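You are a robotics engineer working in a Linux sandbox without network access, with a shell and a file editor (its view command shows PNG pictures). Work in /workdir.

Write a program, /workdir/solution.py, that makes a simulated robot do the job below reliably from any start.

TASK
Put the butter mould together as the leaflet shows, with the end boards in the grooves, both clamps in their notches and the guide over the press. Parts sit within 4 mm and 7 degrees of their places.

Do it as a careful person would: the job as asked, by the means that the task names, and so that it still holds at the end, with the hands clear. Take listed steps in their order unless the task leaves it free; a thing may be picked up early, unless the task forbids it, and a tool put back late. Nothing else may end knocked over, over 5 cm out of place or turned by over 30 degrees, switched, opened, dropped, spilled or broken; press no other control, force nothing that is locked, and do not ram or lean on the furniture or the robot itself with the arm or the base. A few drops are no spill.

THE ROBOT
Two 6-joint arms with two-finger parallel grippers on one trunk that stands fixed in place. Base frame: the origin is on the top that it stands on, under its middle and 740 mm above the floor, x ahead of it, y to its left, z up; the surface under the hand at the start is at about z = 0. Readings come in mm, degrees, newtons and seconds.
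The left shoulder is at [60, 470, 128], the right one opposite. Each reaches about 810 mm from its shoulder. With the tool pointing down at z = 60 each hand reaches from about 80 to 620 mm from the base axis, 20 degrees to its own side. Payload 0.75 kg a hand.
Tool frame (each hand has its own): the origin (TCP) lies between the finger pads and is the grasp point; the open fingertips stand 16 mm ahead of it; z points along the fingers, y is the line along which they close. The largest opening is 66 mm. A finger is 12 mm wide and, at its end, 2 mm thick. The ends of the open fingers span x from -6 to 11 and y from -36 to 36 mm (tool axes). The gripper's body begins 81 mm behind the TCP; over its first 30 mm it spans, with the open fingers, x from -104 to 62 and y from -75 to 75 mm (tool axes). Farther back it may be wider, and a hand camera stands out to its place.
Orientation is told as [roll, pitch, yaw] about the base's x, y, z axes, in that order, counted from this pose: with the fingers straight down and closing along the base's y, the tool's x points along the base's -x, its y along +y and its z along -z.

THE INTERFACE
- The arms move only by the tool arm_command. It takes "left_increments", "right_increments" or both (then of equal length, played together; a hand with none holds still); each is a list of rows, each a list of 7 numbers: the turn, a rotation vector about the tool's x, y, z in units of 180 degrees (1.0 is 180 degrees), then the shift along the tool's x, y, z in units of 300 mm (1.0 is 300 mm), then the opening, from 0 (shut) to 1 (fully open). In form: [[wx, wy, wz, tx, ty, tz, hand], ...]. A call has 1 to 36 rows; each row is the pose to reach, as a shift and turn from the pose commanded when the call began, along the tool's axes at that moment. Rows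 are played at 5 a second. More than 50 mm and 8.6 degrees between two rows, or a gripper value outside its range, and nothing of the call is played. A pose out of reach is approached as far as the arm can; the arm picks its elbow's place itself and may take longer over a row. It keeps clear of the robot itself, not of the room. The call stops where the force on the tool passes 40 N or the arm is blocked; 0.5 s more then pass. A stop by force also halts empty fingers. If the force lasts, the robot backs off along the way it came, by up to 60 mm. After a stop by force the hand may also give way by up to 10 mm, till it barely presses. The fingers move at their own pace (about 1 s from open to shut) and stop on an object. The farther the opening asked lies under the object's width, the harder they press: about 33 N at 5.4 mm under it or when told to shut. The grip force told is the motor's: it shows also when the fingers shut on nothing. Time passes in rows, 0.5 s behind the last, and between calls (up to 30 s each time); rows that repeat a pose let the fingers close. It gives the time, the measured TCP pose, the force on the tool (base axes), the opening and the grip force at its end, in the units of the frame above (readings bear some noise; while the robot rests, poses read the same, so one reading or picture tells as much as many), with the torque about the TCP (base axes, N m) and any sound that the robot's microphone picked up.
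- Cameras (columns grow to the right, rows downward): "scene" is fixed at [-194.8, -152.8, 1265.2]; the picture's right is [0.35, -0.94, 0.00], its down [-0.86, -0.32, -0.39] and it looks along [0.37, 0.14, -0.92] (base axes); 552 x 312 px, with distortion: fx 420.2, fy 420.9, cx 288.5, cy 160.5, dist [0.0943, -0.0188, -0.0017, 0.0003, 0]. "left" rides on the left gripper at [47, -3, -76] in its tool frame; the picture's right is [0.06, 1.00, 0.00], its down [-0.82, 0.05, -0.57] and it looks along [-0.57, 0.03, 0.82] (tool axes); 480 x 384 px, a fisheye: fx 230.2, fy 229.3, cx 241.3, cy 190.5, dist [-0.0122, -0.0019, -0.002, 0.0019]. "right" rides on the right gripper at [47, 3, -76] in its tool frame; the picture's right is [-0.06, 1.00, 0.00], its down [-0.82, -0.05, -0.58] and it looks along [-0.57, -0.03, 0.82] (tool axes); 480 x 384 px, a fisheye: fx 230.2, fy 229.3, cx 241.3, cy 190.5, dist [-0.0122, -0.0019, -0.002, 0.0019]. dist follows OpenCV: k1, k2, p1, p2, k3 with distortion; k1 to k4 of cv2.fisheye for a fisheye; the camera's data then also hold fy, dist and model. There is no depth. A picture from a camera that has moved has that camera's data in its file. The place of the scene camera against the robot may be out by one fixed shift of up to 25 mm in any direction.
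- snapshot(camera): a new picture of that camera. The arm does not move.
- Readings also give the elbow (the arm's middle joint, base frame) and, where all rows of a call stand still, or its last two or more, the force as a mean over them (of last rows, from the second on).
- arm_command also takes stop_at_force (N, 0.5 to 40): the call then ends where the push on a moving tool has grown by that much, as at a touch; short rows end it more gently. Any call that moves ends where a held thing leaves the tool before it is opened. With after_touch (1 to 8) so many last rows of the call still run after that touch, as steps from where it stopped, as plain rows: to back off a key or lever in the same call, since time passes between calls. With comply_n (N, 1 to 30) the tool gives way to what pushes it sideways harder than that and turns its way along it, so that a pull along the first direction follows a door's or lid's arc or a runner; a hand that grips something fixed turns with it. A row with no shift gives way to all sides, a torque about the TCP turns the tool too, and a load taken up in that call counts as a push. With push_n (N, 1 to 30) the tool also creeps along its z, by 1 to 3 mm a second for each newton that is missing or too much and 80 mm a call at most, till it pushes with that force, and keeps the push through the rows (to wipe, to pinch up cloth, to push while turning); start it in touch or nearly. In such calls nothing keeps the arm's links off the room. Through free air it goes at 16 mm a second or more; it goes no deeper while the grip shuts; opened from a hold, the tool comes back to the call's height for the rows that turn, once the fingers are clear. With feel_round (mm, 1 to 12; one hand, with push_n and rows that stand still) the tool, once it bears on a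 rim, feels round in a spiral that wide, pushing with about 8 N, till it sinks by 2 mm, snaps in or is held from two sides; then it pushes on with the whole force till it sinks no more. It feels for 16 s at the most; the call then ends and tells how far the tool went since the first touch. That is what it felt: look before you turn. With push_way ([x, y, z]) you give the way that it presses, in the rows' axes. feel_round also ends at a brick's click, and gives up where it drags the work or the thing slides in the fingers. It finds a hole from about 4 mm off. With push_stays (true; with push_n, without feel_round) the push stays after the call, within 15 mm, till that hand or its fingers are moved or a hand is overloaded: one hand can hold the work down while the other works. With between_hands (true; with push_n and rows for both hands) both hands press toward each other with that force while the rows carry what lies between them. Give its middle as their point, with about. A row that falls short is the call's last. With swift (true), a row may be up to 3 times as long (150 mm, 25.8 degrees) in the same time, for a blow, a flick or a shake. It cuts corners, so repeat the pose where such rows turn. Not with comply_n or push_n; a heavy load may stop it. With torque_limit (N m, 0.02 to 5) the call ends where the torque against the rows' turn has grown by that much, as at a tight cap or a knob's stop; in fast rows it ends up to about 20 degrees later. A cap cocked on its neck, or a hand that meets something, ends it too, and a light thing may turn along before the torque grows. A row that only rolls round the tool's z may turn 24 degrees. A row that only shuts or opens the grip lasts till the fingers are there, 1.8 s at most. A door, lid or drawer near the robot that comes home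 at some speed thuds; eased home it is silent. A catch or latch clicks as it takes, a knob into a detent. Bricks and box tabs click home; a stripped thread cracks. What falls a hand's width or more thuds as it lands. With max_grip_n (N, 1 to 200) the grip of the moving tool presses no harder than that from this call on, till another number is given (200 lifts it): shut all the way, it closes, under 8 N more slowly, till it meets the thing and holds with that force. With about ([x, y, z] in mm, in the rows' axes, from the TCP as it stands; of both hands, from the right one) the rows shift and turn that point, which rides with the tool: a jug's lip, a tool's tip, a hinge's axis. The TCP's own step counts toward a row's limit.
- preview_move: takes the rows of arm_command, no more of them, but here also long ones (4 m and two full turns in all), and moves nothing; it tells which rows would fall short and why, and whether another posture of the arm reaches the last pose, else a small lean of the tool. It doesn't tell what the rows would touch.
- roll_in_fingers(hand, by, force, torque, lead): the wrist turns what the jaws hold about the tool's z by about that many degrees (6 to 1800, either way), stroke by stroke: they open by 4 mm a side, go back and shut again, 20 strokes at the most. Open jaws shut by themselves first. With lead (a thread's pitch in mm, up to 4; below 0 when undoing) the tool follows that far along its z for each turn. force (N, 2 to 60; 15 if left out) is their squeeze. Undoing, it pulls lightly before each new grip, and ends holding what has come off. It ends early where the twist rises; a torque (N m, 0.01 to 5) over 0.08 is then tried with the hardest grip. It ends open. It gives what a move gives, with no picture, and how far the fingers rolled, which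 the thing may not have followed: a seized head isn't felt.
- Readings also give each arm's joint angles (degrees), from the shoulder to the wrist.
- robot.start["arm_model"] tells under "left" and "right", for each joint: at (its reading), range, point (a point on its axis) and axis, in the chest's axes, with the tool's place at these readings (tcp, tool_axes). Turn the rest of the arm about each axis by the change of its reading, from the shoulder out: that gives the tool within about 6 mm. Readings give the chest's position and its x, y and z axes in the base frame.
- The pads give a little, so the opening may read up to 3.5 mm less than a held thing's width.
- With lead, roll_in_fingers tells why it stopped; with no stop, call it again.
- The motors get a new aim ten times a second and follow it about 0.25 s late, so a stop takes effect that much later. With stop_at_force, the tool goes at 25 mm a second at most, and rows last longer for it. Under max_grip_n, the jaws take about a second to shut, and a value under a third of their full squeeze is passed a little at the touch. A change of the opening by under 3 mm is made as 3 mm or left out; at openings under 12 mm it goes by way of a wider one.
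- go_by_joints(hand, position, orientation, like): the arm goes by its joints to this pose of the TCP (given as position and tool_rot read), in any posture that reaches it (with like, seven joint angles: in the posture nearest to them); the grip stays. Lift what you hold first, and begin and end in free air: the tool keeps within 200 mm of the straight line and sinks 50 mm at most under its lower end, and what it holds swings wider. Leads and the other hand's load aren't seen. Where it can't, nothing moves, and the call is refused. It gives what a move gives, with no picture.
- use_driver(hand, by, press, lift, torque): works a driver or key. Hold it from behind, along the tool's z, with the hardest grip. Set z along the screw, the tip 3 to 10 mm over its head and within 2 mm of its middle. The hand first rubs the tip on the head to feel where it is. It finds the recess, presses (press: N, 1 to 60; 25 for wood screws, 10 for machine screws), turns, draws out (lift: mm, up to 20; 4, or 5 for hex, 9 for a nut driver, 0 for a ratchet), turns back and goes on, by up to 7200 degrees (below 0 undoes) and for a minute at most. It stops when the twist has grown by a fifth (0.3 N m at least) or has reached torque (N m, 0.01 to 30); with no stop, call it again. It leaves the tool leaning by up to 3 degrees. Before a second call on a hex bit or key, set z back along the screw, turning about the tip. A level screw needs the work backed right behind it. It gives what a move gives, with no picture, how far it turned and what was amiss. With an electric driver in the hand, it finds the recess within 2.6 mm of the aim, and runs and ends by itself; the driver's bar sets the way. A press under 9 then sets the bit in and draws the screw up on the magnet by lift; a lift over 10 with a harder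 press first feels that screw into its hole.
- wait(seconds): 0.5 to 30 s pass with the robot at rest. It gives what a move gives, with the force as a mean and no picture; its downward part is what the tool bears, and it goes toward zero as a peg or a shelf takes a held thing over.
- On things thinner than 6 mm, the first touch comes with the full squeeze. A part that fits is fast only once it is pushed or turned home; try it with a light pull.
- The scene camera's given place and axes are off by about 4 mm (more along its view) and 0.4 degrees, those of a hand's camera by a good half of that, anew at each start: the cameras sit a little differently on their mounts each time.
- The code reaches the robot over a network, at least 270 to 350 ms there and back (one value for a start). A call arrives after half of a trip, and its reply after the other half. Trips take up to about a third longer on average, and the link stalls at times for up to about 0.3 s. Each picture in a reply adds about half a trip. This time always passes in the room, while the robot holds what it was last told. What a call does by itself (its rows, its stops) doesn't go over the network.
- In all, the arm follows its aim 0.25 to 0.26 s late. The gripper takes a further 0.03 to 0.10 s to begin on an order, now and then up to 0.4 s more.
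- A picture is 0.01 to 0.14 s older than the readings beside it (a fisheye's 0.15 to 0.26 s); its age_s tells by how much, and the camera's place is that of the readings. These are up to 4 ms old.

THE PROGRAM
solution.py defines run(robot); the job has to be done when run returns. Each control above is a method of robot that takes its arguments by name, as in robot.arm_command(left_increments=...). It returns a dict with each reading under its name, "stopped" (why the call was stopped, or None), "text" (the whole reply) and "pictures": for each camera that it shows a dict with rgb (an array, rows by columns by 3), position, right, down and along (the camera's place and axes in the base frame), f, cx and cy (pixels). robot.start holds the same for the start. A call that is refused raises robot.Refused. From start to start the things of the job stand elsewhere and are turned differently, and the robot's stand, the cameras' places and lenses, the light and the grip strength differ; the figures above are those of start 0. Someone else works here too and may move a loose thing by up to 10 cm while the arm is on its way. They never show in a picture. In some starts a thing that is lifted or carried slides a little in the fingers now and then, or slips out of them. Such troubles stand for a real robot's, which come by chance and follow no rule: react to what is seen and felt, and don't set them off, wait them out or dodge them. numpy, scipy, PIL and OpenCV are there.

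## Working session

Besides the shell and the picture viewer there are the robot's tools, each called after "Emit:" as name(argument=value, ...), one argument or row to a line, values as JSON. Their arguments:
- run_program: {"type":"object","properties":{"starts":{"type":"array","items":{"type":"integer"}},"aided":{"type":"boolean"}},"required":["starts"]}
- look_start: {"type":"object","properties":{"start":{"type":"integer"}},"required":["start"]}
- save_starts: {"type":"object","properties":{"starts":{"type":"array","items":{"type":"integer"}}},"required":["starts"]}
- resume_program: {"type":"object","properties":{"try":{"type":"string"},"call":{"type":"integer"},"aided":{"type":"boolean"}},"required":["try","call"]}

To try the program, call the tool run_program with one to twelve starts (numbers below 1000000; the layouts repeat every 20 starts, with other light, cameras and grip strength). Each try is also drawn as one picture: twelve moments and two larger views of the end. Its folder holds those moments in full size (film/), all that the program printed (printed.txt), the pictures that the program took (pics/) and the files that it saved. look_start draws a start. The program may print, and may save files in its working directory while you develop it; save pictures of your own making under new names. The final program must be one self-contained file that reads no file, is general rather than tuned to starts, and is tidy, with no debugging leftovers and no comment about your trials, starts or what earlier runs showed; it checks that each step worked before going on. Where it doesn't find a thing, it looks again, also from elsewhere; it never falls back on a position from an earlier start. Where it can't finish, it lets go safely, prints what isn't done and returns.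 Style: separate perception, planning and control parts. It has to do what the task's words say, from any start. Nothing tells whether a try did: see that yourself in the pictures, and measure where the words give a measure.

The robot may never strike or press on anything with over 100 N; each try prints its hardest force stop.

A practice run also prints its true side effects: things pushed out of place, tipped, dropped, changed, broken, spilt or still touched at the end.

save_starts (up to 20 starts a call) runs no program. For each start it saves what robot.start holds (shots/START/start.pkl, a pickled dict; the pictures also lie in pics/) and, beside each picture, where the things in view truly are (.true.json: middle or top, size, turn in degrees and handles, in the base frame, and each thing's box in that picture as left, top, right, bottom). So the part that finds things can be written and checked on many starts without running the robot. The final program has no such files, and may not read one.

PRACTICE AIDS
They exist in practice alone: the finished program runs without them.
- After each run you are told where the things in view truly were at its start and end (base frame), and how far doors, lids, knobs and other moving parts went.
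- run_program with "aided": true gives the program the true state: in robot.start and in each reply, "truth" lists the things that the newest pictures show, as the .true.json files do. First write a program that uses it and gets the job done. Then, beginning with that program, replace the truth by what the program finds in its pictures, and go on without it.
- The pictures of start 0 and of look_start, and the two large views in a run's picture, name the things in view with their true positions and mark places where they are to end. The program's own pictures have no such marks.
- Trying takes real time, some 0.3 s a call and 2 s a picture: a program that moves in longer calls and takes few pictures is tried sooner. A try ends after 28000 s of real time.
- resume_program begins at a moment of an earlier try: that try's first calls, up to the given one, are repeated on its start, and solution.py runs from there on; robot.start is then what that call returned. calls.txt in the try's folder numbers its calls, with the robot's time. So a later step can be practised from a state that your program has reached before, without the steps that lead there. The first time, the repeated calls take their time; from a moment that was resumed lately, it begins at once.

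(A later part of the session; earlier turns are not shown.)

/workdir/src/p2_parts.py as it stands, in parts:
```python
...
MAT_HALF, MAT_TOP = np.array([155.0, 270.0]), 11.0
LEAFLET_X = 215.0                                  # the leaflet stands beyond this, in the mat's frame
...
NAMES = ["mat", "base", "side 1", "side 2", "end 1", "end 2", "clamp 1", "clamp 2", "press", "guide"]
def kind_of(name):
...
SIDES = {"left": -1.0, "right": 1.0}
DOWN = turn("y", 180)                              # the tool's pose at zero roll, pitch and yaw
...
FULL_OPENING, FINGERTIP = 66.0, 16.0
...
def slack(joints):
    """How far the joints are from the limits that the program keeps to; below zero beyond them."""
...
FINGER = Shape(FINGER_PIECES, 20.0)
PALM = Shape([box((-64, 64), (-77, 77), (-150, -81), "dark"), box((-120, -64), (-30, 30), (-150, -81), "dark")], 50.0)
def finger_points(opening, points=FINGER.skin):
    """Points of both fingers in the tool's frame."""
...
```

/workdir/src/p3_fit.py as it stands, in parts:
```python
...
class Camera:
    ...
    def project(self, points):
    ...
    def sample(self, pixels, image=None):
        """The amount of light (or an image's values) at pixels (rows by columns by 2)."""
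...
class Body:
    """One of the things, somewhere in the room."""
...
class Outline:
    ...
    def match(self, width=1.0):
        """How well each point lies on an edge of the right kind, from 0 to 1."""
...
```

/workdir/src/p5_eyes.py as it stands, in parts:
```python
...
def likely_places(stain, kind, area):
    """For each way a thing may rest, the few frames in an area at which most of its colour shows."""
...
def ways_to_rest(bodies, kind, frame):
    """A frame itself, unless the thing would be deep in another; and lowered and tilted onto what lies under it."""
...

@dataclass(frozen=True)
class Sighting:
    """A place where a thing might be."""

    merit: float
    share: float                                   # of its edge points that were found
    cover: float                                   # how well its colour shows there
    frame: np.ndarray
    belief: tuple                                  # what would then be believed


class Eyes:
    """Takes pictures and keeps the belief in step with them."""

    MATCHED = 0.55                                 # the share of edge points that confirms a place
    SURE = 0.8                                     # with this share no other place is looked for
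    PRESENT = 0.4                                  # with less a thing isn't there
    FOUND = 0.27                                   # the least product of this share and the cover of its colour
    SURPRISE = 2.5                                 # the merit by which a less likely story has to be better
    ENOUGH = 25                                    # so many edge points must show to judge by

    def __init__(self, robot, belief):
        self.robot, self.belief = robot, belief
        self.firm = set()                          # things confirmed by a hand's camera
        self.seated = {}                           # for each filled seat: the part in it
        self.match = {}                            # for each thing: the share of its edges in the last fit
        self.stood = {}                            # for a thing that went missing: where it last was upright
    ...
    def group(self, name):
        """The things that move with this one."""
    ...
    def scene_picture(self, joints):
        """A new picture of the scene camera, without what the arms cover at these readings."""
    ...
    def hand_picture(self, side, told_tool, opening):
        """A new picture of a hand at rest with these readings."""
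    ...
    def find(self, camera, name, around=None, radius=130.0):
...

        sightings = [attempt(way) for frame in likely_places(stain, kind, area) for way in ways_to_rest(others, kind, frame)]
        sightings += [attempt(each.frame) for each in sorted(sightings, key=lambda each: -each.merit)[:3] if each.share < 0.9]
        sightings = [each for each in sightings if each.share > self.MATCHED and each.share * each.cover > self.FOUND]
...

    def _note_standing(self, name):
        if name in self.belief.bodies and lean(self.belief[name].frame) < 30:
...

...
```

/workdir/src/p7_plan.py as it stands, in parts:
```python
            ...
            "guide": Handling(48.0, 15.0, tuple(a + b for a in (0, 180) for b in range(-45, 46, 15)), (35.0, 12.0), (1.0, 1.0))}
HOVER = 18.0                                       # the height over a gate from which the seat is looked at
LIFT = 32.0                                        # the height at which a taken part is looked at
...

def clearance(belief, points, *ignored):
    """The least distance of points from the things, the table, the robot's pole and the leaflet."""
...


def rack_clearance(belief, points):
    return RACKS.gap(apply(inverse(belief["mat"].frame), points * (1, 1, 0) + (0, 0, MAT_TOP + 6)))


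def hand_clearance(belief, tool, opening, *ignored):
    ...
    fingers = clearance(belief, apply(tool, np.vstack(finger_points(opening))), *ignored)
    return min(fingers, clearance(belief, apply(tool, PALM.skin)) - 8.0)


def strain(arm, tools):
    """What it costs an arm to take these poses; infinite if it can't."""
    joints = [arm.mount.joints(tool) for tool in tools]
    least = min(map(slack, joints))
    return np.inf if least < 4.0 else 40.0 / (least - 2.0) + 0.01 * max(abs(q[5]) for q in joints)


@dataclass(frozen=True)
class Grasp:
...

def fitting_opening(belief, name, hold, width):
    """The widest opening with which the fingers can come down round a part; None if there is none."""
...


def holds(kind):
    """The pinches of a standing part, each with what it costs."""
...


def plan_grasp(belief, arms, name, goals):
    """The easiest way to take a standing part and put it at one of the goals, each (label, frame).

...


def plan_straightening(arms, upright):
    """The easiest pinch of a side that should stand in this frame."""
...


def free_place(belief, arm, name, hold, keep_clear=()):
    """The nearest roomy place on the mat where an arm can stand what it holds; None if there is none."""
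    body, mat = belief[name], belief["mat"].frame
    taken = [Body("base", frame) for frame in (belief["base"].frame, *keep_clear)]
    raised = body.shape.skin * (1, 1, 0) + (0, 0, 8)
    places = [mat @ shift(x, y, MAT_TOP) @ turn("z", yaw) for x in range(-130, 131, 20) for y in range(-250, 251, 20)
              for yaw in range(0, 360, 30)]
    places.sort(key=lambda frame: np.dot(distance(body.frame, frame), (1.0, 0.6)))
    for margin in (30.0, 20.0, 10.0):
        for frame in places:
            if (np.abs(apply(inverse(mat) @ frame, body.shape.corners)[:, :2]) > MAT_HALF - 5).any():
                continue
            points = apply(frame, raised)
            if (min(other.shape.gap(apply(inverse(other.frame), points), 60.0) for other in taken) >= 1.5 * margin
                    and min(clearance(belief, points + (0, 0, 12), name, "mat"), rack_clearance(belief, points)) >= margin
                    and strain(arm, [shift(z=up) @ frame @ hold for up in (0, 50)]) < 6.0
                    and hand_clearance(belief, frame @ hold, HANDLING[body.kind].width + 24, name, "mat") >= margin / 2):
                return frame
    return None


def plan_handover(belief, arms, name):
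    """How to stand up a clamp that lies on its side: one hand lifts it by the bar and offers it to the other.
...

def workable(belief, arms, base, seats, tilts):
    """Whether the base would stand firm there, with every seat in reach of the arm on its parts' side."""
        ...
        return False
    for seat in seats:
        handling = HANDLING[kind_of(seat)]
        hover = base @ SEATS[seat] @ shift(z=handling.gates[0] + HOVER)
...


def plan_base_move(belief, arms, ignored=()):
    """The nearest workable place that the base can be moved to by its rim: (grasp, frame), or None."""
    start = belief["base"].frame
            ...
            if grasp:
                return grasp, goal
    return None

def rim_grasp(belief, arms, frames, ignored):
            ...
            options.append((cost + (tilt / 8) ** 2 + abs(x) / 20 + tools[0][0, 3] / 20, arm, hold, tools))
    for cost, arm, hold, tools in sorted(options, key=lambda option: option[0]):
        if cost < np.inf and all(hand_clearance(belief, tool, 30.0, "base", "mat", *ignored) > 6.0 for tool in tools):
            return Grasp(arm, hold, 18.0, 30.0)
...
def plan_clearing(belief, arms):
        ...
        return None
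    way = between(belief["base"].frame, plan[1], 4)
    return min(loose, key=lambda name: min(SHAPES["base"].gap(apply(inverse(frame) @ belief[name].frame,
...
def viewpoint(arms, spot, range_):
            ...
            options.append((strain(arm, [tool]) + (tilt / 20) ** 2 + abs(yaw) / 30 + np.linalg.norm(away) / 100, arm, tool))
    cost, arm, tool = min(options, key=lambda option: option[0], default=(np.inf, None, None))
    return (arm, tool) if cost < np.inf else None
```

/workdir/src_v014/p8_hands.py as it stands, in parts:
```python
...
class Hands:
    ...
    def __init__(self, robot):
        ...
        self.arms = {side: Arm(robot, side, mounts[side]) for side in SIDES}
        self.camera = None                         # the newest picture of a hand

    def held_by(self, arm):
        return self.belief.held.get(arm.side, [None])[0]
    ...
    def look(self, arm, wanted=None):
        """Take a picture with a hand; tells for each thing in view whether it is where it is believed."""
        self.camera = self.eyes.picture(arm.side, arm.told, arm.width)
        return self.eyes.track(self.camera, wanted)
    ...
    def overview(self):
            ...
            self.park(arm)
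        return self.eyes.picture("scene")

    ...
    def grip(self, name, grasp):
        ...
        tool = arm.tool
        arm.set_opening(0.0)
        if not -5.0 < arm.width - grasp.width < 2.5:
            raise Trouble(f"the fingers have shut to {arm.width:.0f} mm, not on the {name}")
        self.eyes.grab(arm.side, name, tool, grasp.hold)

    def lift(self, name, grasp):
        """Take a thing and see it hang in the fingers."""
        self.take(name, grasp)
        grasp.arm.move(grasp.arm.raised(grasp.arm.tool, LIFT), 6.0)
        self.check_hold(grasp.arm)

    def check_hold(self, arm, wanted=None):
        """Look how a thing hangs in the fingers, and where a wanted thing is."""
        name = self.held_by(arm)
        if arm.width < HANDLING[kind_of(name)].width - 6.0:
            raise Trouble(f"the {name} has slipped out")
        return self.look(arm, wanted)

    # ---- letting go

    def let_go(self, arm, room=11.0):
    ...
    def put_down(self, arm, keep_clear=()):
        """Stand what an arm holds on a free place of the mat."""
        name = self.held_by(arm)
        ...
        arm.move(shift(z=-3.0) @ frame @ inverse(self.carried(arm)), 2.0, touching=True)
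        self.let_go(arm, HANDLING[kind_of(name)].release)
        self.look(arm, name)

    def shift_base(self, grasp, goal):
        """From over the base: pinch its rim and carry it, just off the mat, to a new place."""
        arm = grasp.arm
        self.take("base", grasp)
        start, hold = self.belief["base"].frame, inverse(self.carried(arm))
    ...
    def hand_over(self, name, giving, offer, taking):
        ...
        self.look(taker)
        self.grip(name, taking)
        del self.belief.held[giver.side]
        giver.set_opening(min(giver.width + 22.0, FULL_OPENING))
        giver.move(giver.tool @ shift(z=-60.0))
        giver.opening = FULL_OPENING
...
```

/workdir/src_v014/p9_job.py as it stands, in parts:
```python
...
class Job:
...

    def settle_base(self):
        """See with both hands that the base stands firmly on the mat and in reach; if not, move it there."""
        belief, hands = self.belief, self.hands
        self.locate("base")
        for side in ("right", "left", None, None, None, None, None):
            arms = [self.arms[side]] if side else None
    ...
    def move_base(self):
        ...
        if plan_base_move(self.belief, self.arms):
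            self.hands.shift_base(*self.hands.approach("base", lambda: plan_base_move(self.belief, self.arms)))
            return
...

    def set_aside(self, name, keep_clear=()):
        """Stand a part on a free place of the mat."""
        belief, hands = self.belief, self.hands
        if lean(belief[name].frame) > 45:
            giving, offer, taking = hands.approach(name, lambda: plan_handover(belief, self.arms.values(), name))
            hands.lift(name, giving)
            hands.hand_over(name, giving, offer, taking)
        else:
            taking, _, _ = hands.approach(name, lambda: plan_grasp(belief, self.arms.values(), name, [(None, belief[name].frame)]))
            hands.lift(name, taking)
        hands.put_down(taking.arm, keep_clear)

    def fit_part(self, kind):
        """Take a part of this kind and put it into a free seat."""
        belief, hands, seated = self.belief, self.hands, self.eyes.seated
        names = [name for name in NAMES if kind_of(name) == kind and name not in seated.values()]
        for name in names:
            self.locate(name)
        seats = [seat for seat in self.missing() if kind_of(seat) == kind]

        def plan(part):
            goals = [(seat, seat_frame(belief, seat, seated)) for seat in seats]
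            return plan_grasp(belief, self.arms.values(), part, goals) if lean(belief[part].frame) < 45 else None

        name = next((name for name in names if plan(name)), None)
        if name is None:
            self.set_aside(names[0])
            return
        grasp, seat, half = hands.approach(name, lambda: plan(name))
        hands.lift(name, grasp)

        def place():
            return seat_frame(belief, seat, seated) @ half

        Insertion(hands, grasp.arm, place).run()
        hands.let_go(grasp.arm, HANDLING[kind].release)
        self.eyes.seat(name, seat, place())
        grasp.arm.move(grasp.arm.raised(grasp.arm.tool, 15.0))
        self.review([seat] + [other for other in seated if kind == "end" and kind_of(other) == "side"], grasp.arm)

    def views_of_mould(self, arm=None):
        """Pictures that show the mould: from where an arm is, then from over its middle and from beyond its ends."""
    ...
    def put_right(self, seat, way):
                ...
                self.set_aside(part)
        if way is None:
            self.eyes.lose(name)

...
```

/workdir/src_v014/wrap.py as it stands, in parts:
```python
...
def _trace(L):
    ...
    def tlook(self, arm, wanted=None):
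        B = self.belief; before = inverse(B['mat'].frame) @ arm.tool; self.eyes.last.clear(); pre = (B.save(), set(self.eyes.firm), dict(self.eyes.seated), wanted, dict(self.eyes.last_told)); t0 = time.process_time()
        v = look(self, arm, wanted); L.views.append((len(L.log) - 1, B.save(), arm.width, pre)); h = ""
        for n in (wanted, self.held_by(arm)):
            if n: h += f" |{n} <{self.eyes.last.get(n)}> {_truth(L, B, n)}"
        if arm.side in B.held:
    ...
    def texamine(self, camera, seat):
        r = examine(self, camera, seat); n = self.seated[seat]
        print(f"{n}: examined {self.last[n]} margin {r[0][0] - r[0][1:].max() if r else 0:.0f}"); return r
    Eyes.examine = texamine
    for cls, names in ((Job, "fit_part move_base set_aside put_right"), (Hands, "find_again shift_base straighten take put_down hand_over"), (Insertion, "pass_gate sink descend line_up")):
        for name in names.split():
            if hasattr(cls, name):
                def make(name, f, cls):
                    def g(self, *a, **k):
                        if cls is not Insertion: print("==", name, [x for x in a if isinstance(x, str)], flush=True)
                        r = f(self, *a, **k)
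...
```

View /workdir/view/a.png

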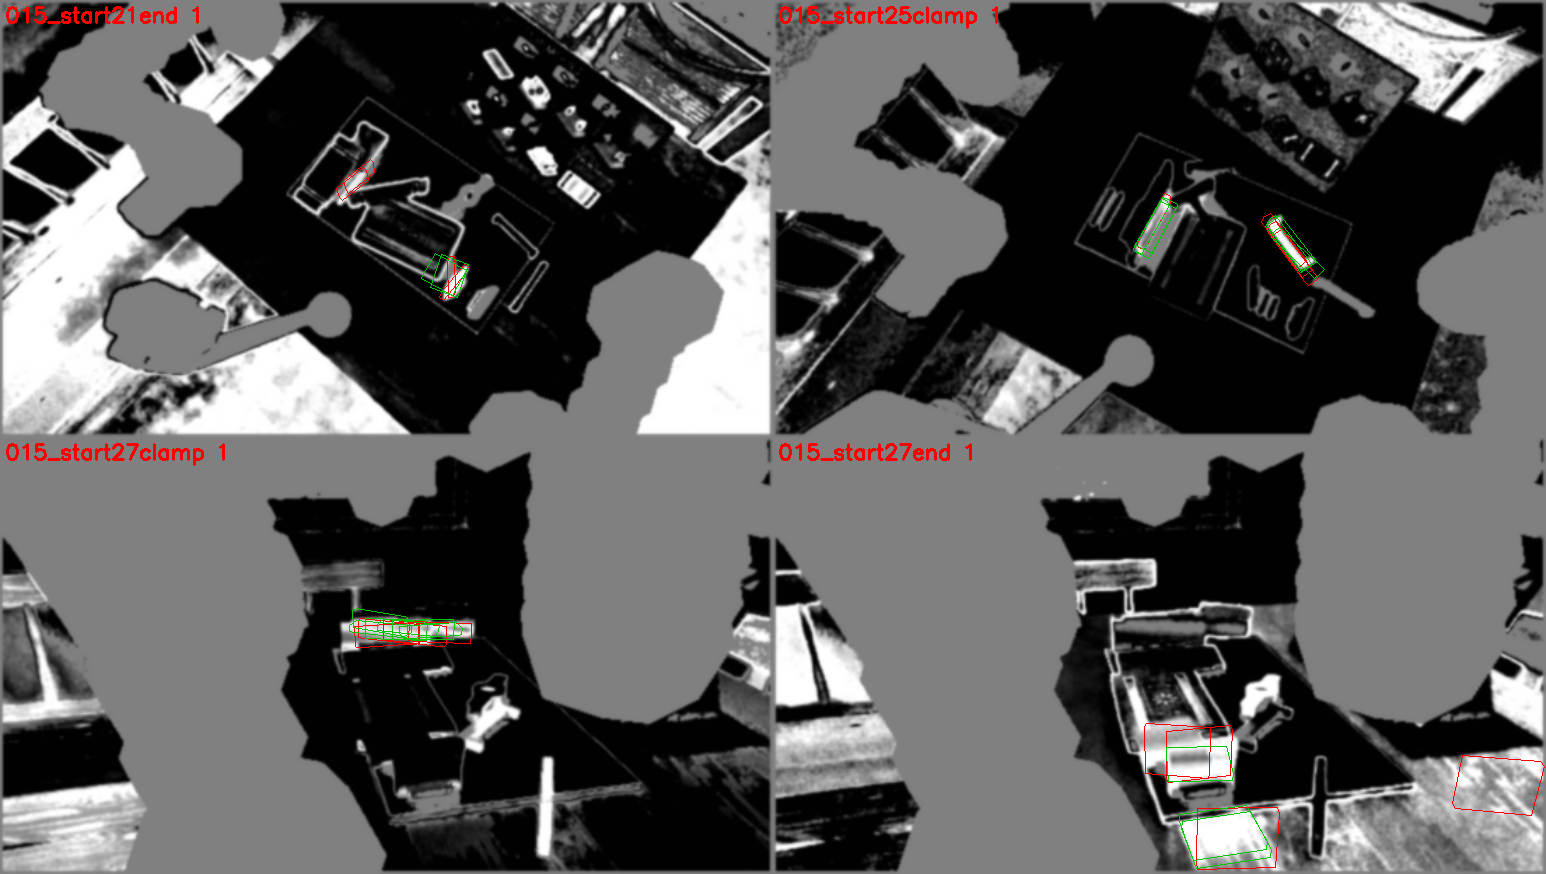

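```bash
cd /workdir && cat > /tmp/e4.py <<'E'
exec(open('src/ed.py').read())
P='p7_plan.py'
sub(P,'''HOVER = 18.0  ''','''
# Pinches for a part that has fallen over: the point between the fingers, the axis they close along, the width there.
# A side is too high for the fingers, so it is taken by the lug between a notch and its end.
ODD_PINCHES = {"side": [((x, 0, z), 0, 5.5) for x in (-87.25, 87.25) for z in (70, 72, 74, 76, 78)],
               "end": [((x, 0, 33), 2, 65.0) for x in (-27, -20, -13, 13, 20, 27)],
               "clamp": [((x, 0, 29), axis, width) for x in (-36, -28, 28, 36) for axis, width in ((1, 14.0), (2, 18.0))],
               "press": [((0, 0, 45), axis, 19.0) for axis in (0, 1)],
               "guide": [((x, 0, 20), axis, width) for x in (-37, 37) for axis, width in ((1, 22.0), (2, 16.0))]}
HOVER = 18.0  ''')
between(P,'def clearance(','def rack_clearance','''def aslant(tool):
    """The shift that raises a tool by 1 mm and keeps between its fingers what is there."""
    closing = tool[:3, 1]
    return (np.array([0.0, 0.0, 1.0]) - closing[2] * closing) / (1.0 - closing[2] ** 2)


def pole_clearance(points):
    return np.hypot(points[:, 0], points[:, 1]).min() - 50


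def clearance(belief, points, *ignored):
    """The least distance of points from the things, the table, the robot's pole and the leaflet."""
    gaps = [body.shape.gap(apply(inverse(body.frame), points)) for body in belief.others(*ignored)]
    ahead = apply(inverse(belief["mat"].frame), points)[:, 0]
    return min(gaps + [points[:, 2].min(), pole_clearance(points), (LEAFLET_X + 0.6 * (points[:, 2] - 30) - ahead).min()])


''')
sub(P,'''clearance(belief, apply(tool, PALM.skin)) - 8.0)
''','''clearance(belief, apply(tool, PALM.skin)) - 8.0)


def hands_apart(giving, taking):
    """The room between two hands on the same part, while the taking one comes in."""
    points = np.vstack([*finger_points(taking.opening), PALM.skin])
    points = np.vstack([apply(inverse(giving.hold) @ taking.hold @ shift(z=-back), points) for back in (0, 12, 30)])
    fingers = min(FINGER.gap(points * (1, side, 1) - (0, giving.width / 2, 0)) for side in (1, -1))
    return min(fingers, PALM.gap(points) - 8.0)
''')
between(P,'def fitting_opening','def holds(','''@dataclass(frozen=True)
class Plan:
    """How a part is lifted; and, if it is to be put in, by which grasp, in which seat and which way round."""

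    lifting: Grasp
    putting: Grasp = None
    seat: str = None
    half: np.ndarray = None
    offer: np.ndarray = None                       # the part's frame when it is handed over


def fitting_opening(belief, name, hold, width):
    """The widest opening with which the fingers can come down round a part; None if there is none."""
    body, openings = belief[name], [min(width + room, FULL_OPENING) for room in (40, 24, 16, 11)]
    tools = [pose(up * aslant(body.frame @ hold)) @ body.frame @ hold for up in (0, 14, 28)]

    def room(tool, opening):
        own = body.shape.gap(apply(inverse(body.frame) @ tool, np.vstack(finger_points(opening))))
        return min(hand_clearance(belief, tool, opening, name), own + 0.5)

    gaps = [min(room(tool, opening) for tool in tools) for opening in openings]
    best = int(np.argmax(np.minimum(gaps, 5.0)))
    return openings[best] if gaps[best] > 0.4 else None


''')
between(P,'def plan_grasp(','def plan_straightening','''def odd_holds(body):
    """The pinches of a part in any pose that come from above, each with its width and what it costs."""
    for (point, axis, width), sign, angle in itertools.product(ODD_PINCHES[body.kind], (1, -1), np.radians(range(0, 360, 15))):
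        closing, first, second = np.roll(np.eye(3), -axis, 0)
        fingers = math.cos(angle) * first + math.sin(angle) * second
        site = pose(point, np.column_stack([np.cross(sign * closing, fingers), sign * closing, fingers]))
        slant = lean(body.frame @ site @ DOWN)
        for depth in (6.0, 4.0, 2.0) if slant < 52 else ():
            hold = site @ shift(z=depth - FINGERTIP)
            if body.shape.gap(apply(hold, np.vstack(finger_points(width + 3.0)))) > 0.3:
                cost = (slant / 20) ** 2 - depth / 2
                if body.kind == "side":
                    cost += body.shape.gap(apply(hold, finger_points(-8.0)[0]) * (1, 1, 1) - (0, 0, 0)) * 0 + point[2] / 2
                if body.kind == "end":             # the finger that comes down last should meet the bevelled foot
                    cost += abs(point[0]) / 7 - sign
                yield hold, width, cost


def lifting_strain(arm, body, hold):
    tool = body.frame @ hold
    if lean(tool @ DOWN) > 56:
        return np.inf
    return strain(arm, [tool, pose((LIFT + 15) * aslant(tool)) @ tool]) / 2


def placings(arm, kind, hold, goals):
    """How an arm could bring a part that it holds so to the goals: (cost, seat, half turn, tool's pose there)."""
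    for (seat, frame), half in itertools.product(goals.items(), half_turns(kind)):
        cost = strain(arm, [frame @ shift(z=up) @ half @ hold for up in (0, HANDLING[kind].gates[0] + HOVER)])
        if cost < np.inf:
            yield cost, seat, half, frame @ half @ hold


def cheapest(options, count=None):
    """The options that are possible, without their costs, the cheapest first."""
    return [option[1:] for option in sorted(options, key=lambda option: option[0])[:count] if option[0] < np.inf]


def plan_direct(belief, arms, name, goals):
    """The easiest way for one hand to take a part and put it at one of the goals; None if there is none."""
    body, handling, options = belief[name], HANDLING[kind_of(name)], []
    for arm, (hold, cost) in itertools.product(arms, holds(body.kind)):
        cost += lifting_strain(arm, body, hold)
        if cost < np.inf:
            options += [(cost + more, arm, hold, *rest) for more, *rest in placings(arm, body.kind, hold, goals)]
    for arm, hold, seat, half, tool in cheapest(options, 150):
        if hand_clearance(belief, tool, handling.width + handling.release, name) > 0.0:
            opening = fitting_opening(belief, name, hold, handling.width)
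            if opening:
                grasp = Grasp(arm, hold, handling.width, opening)
                return Plan(grasp, grasp, seat, half)
    return None


def liftings(belief, arms, name, pinches):
    """The grasps with which a part can be lifted, the easiest first. The pinches are (hold, width, cost)."""
    options = [(cost + lifting_strain(arm, belief[name], hold), arm, hold, width)
               for (hold, width, cost), arm in itertools.product(pinches, arms)]
    for arm, hold, width in cheapest(options, 250):
        opening = fitting_opening(belief, name, hold, width)
        if opening:
            yield Grasp(arm, hold, width, opening)


def plan_lifting(belief, arms, name):
    """The easiest way to lift a part; None if there is none."""
    kind = kind_of(name)
    for pinches in (((hold, HANDLING[kind].width, cost) for hold, cost in holds(kind)), odd_holds(belief[name])):
        for grasp in liftings(belief, arms, name, pinches):
            return Plan(grasp)
    return None


def plan_offer(giving, taking):
    """The best frame for a part while one hand takes it from the other, each leaning to its own side; or None."""
    first, second = giving.hold[:3, 2], taking.hold[:3, 2]
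    if not -0.6 < first @ second < 0.45:
        return None
    across, up = unit(first - second) * SIDES[giving.arm.side], -unit(first + second)
    centred = inverse(pose((giving.hold + taking.hold)[:3, 3] / 2, np.column_stack([np.cross(across, up), across, up])))
    offers = [shift(x, 0, 225) @ turn("z", yaw) @ turn("y", pitch) @ centred
              for x in (280, 340) for yaw in (0, -25, 25) for pitch in (0, -20)]
    costs = [sum(strain(grasp.arm, [offer @ grasp.hold @ shift(z=-back) for back in (0, 70)]) for grasp in (giving, taking))
             for offer in offers]
    return offers[int(np.argmin(costs))] if min(costs) < 14.0 else None


def plan_handover(belief, arms, name, goals):
    """How one hand lifts a fallen part and the other takes it over to put it in; None if there is no way."""
    kind, handling, takers = kind_of(name), HANDLING[kind_of(name)], {}
    for arm in arms:
        options = [(cost + more, hold, *rest) for hold, cost in holds(kind) for more, *rest in placings(arm, kind, hold, goals)]
        takers[arm] = [(Grasp(arm, hold, handling.width, min(handling.width + 28.0, FULL_OPENING)), seat, half)
                       for hold, seat, half, tool in cheapest(options, 60)
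                       if hand_clearance(belief, tool, handling.width + handling.release, name) > 0.0]
    givers = [arm for arm in arms if any(takers[other] for other in arms if other is not arm)]
    for giving in itertools.islice(liftings(belief, givers, name, odd_holds(belief[name])), 24):
        for taking, seat, half in (taker for arm in arms if arm is not giving.arm for taker in takers[arm]):
            offer = plan_offer(giving, taking) if hands_apart(giving, taking) > 4.0 else None
            if offer is not None:
                return Plan(giving, taking, seat, half, offer)
    return None


''')
between(P,'def free_place(','def workable','''def free_place(belief, arm, name, hold, keep_clear=()):
    """The nearest roomy place on the mat where an arm can set down what it holds; None if there is none."""
    body, mat = belief[name], belief["mat"].frame
    rests = [rest @ half for rest in resting_poses(body.kind) for half in half_turns(body.kind)]
    rest = min(rests, key=lambda rest: lean(rest @ hold @ DOWN) + lean(rest) / 3)
    taken = [Body("base", frame) for frame in (belief["base"].frame, *keep_clear)]
    places = [mat @ shift(x, y, MAT_TOP) @ turn("z", yaw) @ rest
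              for x in range(-130, 131, 20) for y in range(-250, 251, 20) for yaw in range(0, 360, 30)]
    places.sort(key=lambda frame: np.dot(distance(body.frame, frame), (1.0, 0.6)))
    for margin, frame in itertools.product((30.0, 20.0, 10.0), places):
        if (np.abs(apply(inverse(mat) @ frame, body.shape.corners)[:, :2]) > MAT_HALF - 5).any():
            continue
        points = apply(frame, body.shape.skin) * (1, 1, 0) + (0, 0, MAT_TOP + 8)
        if (min(other.shape.gap(apply(inverse(other.frame), points), 60.0) for other in taken) >= 1.5 * margin
                and min(clearance(belief, points + (0, 0, 12), name, "mat"), rack_clearance(belief, points)) >= margin
                and strain(arm, [shift(z=up) @ frame @ hold for up in (0, 50)]) < 6.0
                and hand_clearance(belief, frame @ hold, arm.width + 24, name, "mat") >= margin / 2):
            return frame
    return None


''')
between(P,'''    for seat in seats:
        handling = HANDLING[kind_of(seat)]''','def plan_base_move','''
    def suits(arm, handling, tool):
        return (arm.mount.joints(shift(z=handling.gates[0] + HOVER) @ tool)[2] > 31 and slack(arm.mount.joints(tool)[:5]) > 7
                and pole_clearance(apply(tool, PALM.corners)) > 20)

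    for seat in seats:
        handling, arm = HANDLING[kind_of(seat)], arms["left" if kind_of(seat) in ("side", "press") else "right"]
        angles = (0, 180) if len(handling.angles) == 2 else (0, -45, 45, 180, 135, 225)
        if not any(suits(arm, handling, base @ SEATS[seat] @ pinch((0, 0, handling.tips), angle, tilt))
                   for angle in angles for tilt in tilts):
            return False
    return True


''')
sub(P,'''    """The nearest workable place that the base can be moved to by its rim: (grasp, frame), or None."""''','''    """The nearest workable place that the base can be moved to by its rim, and how; None if there is none."""''')
sub(P,'''                return grasp, goal
''','''                return Plan(grasp, goal=goal)
''')
sub(P,'''between(belief["base"].frame, plan[1], 4)''','''between(belief["base"].frame, plan.goal, 4)''')
sub(P,'''    offer: np.ndarray = None                       # the part's frame when it is handed over
''','''    offer: np.ndarray = None                       # the part's frame when it is handed over
    goal: np.ndarray = None                        # for the base: its new frame
''')
sub(P,'''    for cost, arm, hold, tools in sorted(options, key=lambda option: option[0]):
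        if cost < np.inf and all(''','''    for arm, hold, tools in cheapest(options):
        if all(''')
sub(P,'''    cost, arm, tool = min(options, key=lambda option: option[0], default=(np.inf, None, None))
    return (arm, tool) if cost < np.inf else None''','''    return next(iter(cheapest(options)), None)''')
sub(P,'''                    cost += body.shape.gap(apply(hold, finger_points(-8.0)[0]) * (1, 1, 1) - (0, 0, 0)) * 0 + point[2] / 2
''','''                    cost += apply(hold, (3.75, 0, FINGERTIP - 4))[2] / 2
''')
sub(P,'''                if body.kind == "side":
''','''                if body.kind == "side":            # as much of the lug as possible should be between the fingers
''')
sub(P,''' and slack(arm.mount.joints(tool)[:5]) > 7
''',''' and slack(arm.mount.joints(tool)) > 6
''')

H='p8_hands.py'
sub(H,'''self.eyes.picture(arm.side, arm.told, arm.width)''','''self.eyes.hand_picture(arm.side, arm.told, arm.width)''')
between(H,'''        return self.eyes.picture("scene")''','''    def lift(''','''        return self.eyes.scene_picture({side: arm.joints for side, arm in self.arms.items()})

    def views_of_table(self, last):
        """Pictures to search for a thing, each with a point to search round: near its last place, then from all round."""
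        if last is not None and self.camera is not None:
            yield self.camera, last
        scene = self.overview()
        yield scene, None
        spots = [apply(self.belief["mat"].frame, (x, y, 0)) for y in (-270, 270, 0) for x in (90, -90)]
        spots.sort(key=lambda spot: scene.sample(scene.project(spot)[None, None], scene.usable)[0, 0])
        for spot in ([] if last is None else [last]) + spots:
            if self.inspect(spot, 290.0) is not None:
                yield self.camera, None

    def find_again(self, name):
        """Search for a thing till it is seen from near by."""
        belief, eyes = self.belief, self.eyes
        for camera, around in self.views_of_table(belief[name].middle if name in belief.bodies else eyes.stood.get(name)):
            if eyes.find(camera, name, around):
                verdict = self.inspect(belief[name].middle, 215.0, name)
                if verdict is None or eyes.make_sure(self.camera, name, verdict):
                    return
        if len(eyes.group(name)) == 1 and name in belief.bodies:
            eyes.lose(name)
        raise Trouble(f"the {name} can't be found")

    # ---- taking

    def approach(self, name, planner):
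        """Bring a hand over a thing and see it there. Returns the plan, which is made anew if the thing has moved."""
        for _ in range(5):
            plan, believed = planner(), self.belief[name].frame
            if plan is None:
                raise Trouble(f"there is no way to take the {name}")
            arm = plan.lifting.arm
            arm.opening = FULL_OPENING
            self.go(arm, self.above(name, plan.lifting, 34.0))
            verdict = self.look(arm, name)
            if not self.eyes.make_sure(self.camera, name, verdict):
                self.find_again(name)
            elif max(distance(believed, self.belief[name].frame)) < (12.0 if lean(believed) < 15 else 5.0):
                return plan
        raise Trouble(f"the {name} can't be seen well enough")

    def above(self, name, grasp, gap=None):
        """The tool's pose for a grasp, or with the fingertips a gap over the thing."""
        body = self.belief[name]
        tool = body.frame @ grasp.hold
        if gap is None:
            return tool
        rise = apply(body.frame, body.shape.corners)[:, 2].max() + gap - apply(tool, (0, 0, FINGERTIP))[2]
        return grasp.arm.raised(pose(rise * aslant(tool) * (1, 1, 0)) @ tool, rise)

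    def take(self, name, grasp):
        """From over a thing: come down round it and shut the fingers on it."""
        arm, believed = grasp.arm, self.belief[name].frame
        arm.opening = grasp.opening
        arm.move(self.above(name, grasp, 12.0))
        if not self.look(arm, name).get(name) or max(distance(believed, self.belief[name].frame)) > 12.0:
            raise Trouble(f"the {name} is no longer under the hand")
        way = (self.above(name, grasp) - arm.tool)[:3, 3]
        if grasp.opening - grasp.width < 4.0:
            self.roll_on(arm, self.above(name, grasp))
        else:
            if np.linalg.norm(way - way[2] * aslant(arm.tool)) > 2.0:
                arm.move(self.above(name, grasp, 8.0))
            self.reach(arm, self.above(name, grasp))
        self.grip(name, grasp)

    def reach(self, arm, goal):
        """Move the open fingers exactly to a pose round a thing."""
        for _ in range(4):
            arm.move(goal, 6.0)
            miss = np.abs((inverse(goal) @ arm.tool)[:3, 3])
            if (miss < (2.5, 1.2, 1.5)).all() and distance(goal, arm.tool)[1] < 0.8:
                return
        if miss.max() > 5.0:
            raise Trouble(f"the {arm.side} hand's fingers don't get round the part")

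    def roll_on(self, arm, goal):
        """Get the fingers round a thing that only just fits: one goes down beside it and draws it, then the other follows."""
        tip = shift(0, FULL_OPENING / 2, FINGERTIP)

        def rolled(outward, back, degrees):
            return goal @ shift(0, outward, -back) @ tip @ turn("x", degrees) @ inverse(tip)

        arm.move(rolled(4.0, 14.0, 11.0))
        self.reach(arm, rolled(4.0, 0.0, 11.0))
        for outward, degrees in ((-2.0, 11.0), (-3.5, 4.0), (-4.0, -1.0)):
            arm.move(rolled(outward, 0.0, degrees), 3.0, touching=True)

    def grip(self, name, grasp):
        """Shut the fingers on the thing between them."""
        arm, tool = grasp.arm, grasp.arm.tool
        arm.set_opening(0.0)
        if not max(grasp.width - 5.0, 2.0) < arm.width < grasp.width + 2.5 or arm.width > FULL_OPENING - 0.5:
            raise Trouble(f"the fingers have shut to {arm.width:.0f} mm, not on the {name}")
        self.eyes.grab(arm.side, name, tool, grasp.hold)
        self.gripped[arm.side] = arm.width

''')
sub(H,'''        self.camera = None                         # the newest picture of a hand
''','''        self.camera = None                         # the newest picture of a hand
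        self.gripped = {}                          # for each hand: its opening when it last shut on a thing
''')
between(H,'''    def lift(''','''    # ---- letting go''','''    def lift(self, name, plan):
        """Take a thing, see it hang in the fingers, and hand it over if the plan says so."""
        arm = plan.lifting.arm
        self.take(name, plan.lifting)
        arm.move(arm.raised(arm.tool, LIFT), 6.0)
        self.check_hold(arm)
        if plan.offer is not None:
            self.hand_over(name, plan.lifting, plan.offer, plan.putting)

    def still_holds(self, arm):
        return arm.width > max(self.gripped[arm.side] - 5.0, 0.4 * self.gripped[arm.side])

    def check_hold(self, arm, wanted=None):
        """Look how a thing hangs in the fingers, and where a wanted thing is."""
        if not self.still_holds(arm):
            raise Trouble(f"the {self.held_by(arm)} has slipped out")
        return self.look(arm, wanted)

''')
sub(H,'''        self.grip(name, taking)
        del self.belief.held[giver.side]
        giver.set_opening(min(giver.width + 22.0, FULL_OPENING))
''','''        self.reach(taker, self.above(name, taking))
        self.grip(name, taking)
        del self.belief.held[giver.side]
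        giver.set_opening(min(giving.opening, giving.width + 20.0))
''')
sub(H,'''        """Stand what an arm holds on a free place of the mat."""''','''        """Set what an arm holds down on a free place of the mat."""''')
sub(H,'''self.let_go(arm, HANDLING[kind_of(name)].release)
        self.look(arm, name)''','''self.let_go(arm, min(HANDLING[kind_of(name)].release, 3 * arm.width))
        self.look(arm, name)''')
sub(H,'''    def shift_base(self, grasp, goal):
        """From over the base: pinch its rim and carry it, just off the mat, to a new place."""
        arm = grasp.arm
        self.take("base", grasp)''','''    def shift_base(self, plan):
        """From over the base: pinch its rim and carry it, just off the mat, to a new place."""
        arm, goal = plan.lifting.arm, plan.goal
        self.take("base", plan.lifting)''')

sub('p5_eyes.py','''    def _note_standing(''','''    def make_sure(self, camera, name, verdict):
        """Whether a thing is where a near picture has just been searched for it; unless it fits well, try other poses."""
        if verdict.get(name) and (self.match.get(name, 0.0) > self.SURE or len(self.group(name)) > 1):
            return True
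        return self.find(camera, name, self.belief[name].middle, 45.0) or bool(verdict.get(name))

    def _note_standing(''')
sub('p5_eyes.py','''        sightings = [attempt(way) for frame in likely_places(stain, kind, area) for way in ways_to_rest(others, kind, frame)]
''','''        frames = [way for frame in likely_places(stain, kind, area) for way in ways_to_rest(others, kind, frame)]
        sightings = [attempt(frame) for frame in frames + ([belief[name].frame] if name in belief.bodies else [])]
''')

J='p9_job.py'
between(J,'''                arm.set_opening(0.0)
''','''    def settle_base''','''                arm.set_opening(0.0)
                if self.hands.still_holds(arm):
                    self.hands.put_down(arm)
                else:
                    self.belief[name].frame = arm.tool @ self.hands.carried(arm)
                    self.eyes.lose(name)
            if arm.opening < FULL_OPENING or self.hands.held_by(arm):
                self.hands.let_go(arm)

    def survey(self):
        """Find the mat and every part: with the scene camera, and with the hands' what that doesn't show."""
        camera = self.hands.overview()
        if "mat" in self.belief.bodies:
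            self.eyes.take_stock(camera)
        elif not self.eyes.find_mat(camera):
            raise Trouble("the mat can't be found")
        for name in [name for name in NAMES if name not in self.belief.bodies and not self.eyes.find(camera, name)]:
            self.hands.find_again(name)

''')
sub(J,'''        self.locate("base")
''','')
sub(J,'''self.hands.shift_base(*self.hands.approach''','''self.hands.shift_base(self.hands.approach''')
between(J,'''    def set_aside(''','''    def views_of_mould''','''    def set_aside(self, name, keep_clear=()):
        """Put a part on a free place of the mat."""
        plan = self.hands.approach(name, lambda: plan_lifting(self.belief, self.arms.values(), name))
        self.hands.lift(name, plan)
        self.hands.put_down(plan.lifting.arm, keep_clear)

    def plan_fitting(self, name):
        """How to bring a part to a free seat of its kind; None if there is no way."""
        belief, arms = self.belief, list(self.arms.values())
        goals = {seat: seat_frame(belief, seat, self.eyes.seated) for seat in self.missing() if kind_of(seat) == kind_of(name)}
        plan = plan_direct(belief, arms, name, goals)
        return plan_handover(belief, arms, name, goals) if plan is None and lean(belief[name].frame) > 15 else plan

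    def choose_part(self, kind):
        """A part of this kind that can be fitted; if need be, things are first laid where there is more room."""
        belief, loose = self.belief, [name for name in NAMES if name not in ("mat", *self.eyes.group("base"))]
        names = sorted((name for name in loose if kind_of(name) == kind), key=lambda name: name not in self.eyes.stood)
        for attempt in range(4):
            for name in names:
                if self.plan_fitting(name):
                    return name
            name = names[attempt % len(names)]
            if name not in self.eyes.firm:
                self.hands.find_again(name)
                continue
            near = sorted(loose, key=lambda other: belief[name].shape.gap(
                apply(inverse(belief[name].frame) @ belief[other].frame, belief[other].shape.skin), 60.0))
            self.set_aside(next((other for other in near[:3] if plan_lifting(belief, self.arms.values(), other)), name))
        raise Trouble(f"there is no way to take a {kind} to its seat")

    def fit_part(self, kind):
        """Take a part of this kind and put it into a free seat."""
        hands, seated, name = self.hands, self.eyes.seated, self.choose_part(kind)
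        plan = hands.approach(name, lambda: self.plan_fitting(name))
        hands.lift(name, plan)

        def place():
            return seat_frame(self.belief, plan.seat, seated) @ plan.half

        arm = plan.putting.arm
        Insertion(hands, arm, place).run()
        hands.let_go(arm, HANDLING[kind].release)
        self.eyes.seat(name, plan.seat, place())
        arm.move(arm.raised(arm.tool, 15.0))
        self.review([plan.seat] + [other for other in seated if kind == "end" and kind_of(other) == "side"], arm)

''')
sub(J,'''        if way is None:
            self.eyes.lose(name)''','''        if way is None:
            self.eyes.lose(name)''')
sub('wrap.py','''self.eyes.last.clear(); ''','')
sub('wrap.py','''<{self.eyes.last.get(n)}>''','''<{self.eyes.match.get(n,0):.2f}>''')
sub('wrap.py','''examined {self.last[n]} margin''','''examined q{r[1] if r else 0:.2f} margin''')
sub('wrap.py','''"find_again shift_base straighten take put_down hand_over")''','''"find_again shift_base straighten take put_down hand_over roll_on")''')
sub('wrap.py','''    Eyes.examine = texamine
''','''    Eyes.examine = texamine
    find = Eyes.find
    def tfind(self, camera, name, *a):
        t0 = time.process_time(); r = find(self, camera, name, *a); B = self.belief
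        print(f"== find {name} {camera.name} #{len(L.log)-1} {r} {time.process_time()-t0:.0f}s", (f"q{self.match[name]:.2f} {apply(inverse(B['mat'].frame), B[name].middle)} lean {lean(B[name].frame):.0f} " + _truth(L, B, name)) if r else ""); return r
    Eyes.find = tfind
''')
E
python3 /tmp/e4.py && ./build.sh && cat src/t_plan.py
```

```text
2470 solution.py
exec(open('src/dev.py').read())
class Rb: pass
for n in [int(a) for a in sys.argv[1:]] or range(20):
    s,T=shot(n); t0=time.time(); r=Rb(); r.start=s
    B=Belief({k:HandMount(k,np.eye(4)) for k in SIDES}); arms={k:Arm(r,k,B.mounts[k]) for k in SIDES}
    for k,f in T.items(): B.put(k,f,spread(1,1))
    out=''
    if not workable(B,arms,T['base'],SEATS,(0,-18,18)):
        p=plan_base_move(B,arms)
        if not p:
            name,way=plan_clearing(B,arms); g,_,_=plan_grasp(B,arms.values(),name,[(None,B[name].frame)])
            f=free_place(B,g.arm,name,g.hold,way); out+='aside %s %s->%s '%(name,B[name].frame[:2,3].round(),f[:2,3].round()); B[name].frame=f
            p=plan_base_move(B,arms)
        g,goal=p; out+='%s%s->%s %.0fmm %.0fdeg yaw %.0f'%(g.arm.side[0],T['base'][:2,3].round(),goal[:2,3].round(),*distance(T['base'],goal),wrap(heading(goal),180)); B['base'].frame=goal
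    t1=time.time(); seated={}
    for name in NAMES[2:]:
        if name not in B.bodies: out+=' (skip)'; continue
        if lean(B[name].frame)>45:
            p=plan_handover(B,arms.values(),name)
            if not p: out+=' NOHANDOVER'; break
            f=free_place(B,p[2].arm,name,p[2].hold); out+=' [ho %s o%.0f %s->%s]'%(p[0].arm.side,p[0].opening,B[name].frame[:2,3].round(),f[:2,3].round()); B[name].frame=f
        p=plan_grasp(B,arms.values(),name,[(k,seat_frame(B,k,seated)) for k in SEATS if kind_of(k)==kind_of(name) and k not in seated])
        if not p: out+=' NONE:'+name; break
        g,seat,half=p; f=seat_frame(B,seat,seated)@half; q=g.arm.mount.joints(shift(z=HANDLING[kind_of(name)].gates[0]+HOVER)@f@g.hold)
        out+=' %s%s:t%.0f,x%.0f,o%.0f,e%.0f'%(name[0],g.arm.side[0].upper(),180-lean(g.hold),apply(g.hold,(0,0,16))[0],g.opening,q[2]); B[name].frame=f; seated[seat]=name
    print(n,out,'%.1f+%.1f'%(t1-t0,time.time()-t1),flush=True)
```

```bash
cd /workdir; ls; ls src; wc -l src/p*.py; cat build.sh
```

```text
build.sh
old
pics
runs
shots
solution.py
src
src_v010
src_v011
src_v014
start0
view
an4.py
bundle.py
dev.py
ed.py
explore2.py
explore3.py
explore_lib.py
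fingerfit.py
fit0.py
joints.py
kin0.py
kinfit.py
ortho.py
p0_head.py
p1_geom.py
p2_parts.py
p3_fit.py
p4_belief.py
p5_eyes.py
p6_arm.py
p7_plan.py
p8_hands.py
p9_job.py
plot.py
replay.py
shapes0.py
slips.py
stats.py
t1.py
t_cand.py
t_cand2.py
t_cl.py
t_exam.py
t_fall.py
t_find.py
t_fric.py
t_hist.py
t_last.py
t_plan.py
t_sc.py
t_told.py
t_tone.py
t_zoom.py
viewer.py
wrap.py
x_drop.py
    17 src/p0_head.py
   229 src/p1_geom.py
   176 src/p2_parts.py
   329 src/p3_fit.py
   169 src/p4_belief.py
   418 src/p5_eyes.py
   118 src/p6_arm.py
   365 src/p7_plan.py
   388 src/p8_hands.py
   185 src/p9_job.py
    14 src/plot.py
  2408 total
#!/bin/bash
cd /workdir; cat src/p[0-9]_*.py > solution.py; [ "$1" = final ] || cat src/wrap.py >> solution.py; python3 -c "import ast;ast.parse(open('solution.py').read())"; wc -l solution.py
```

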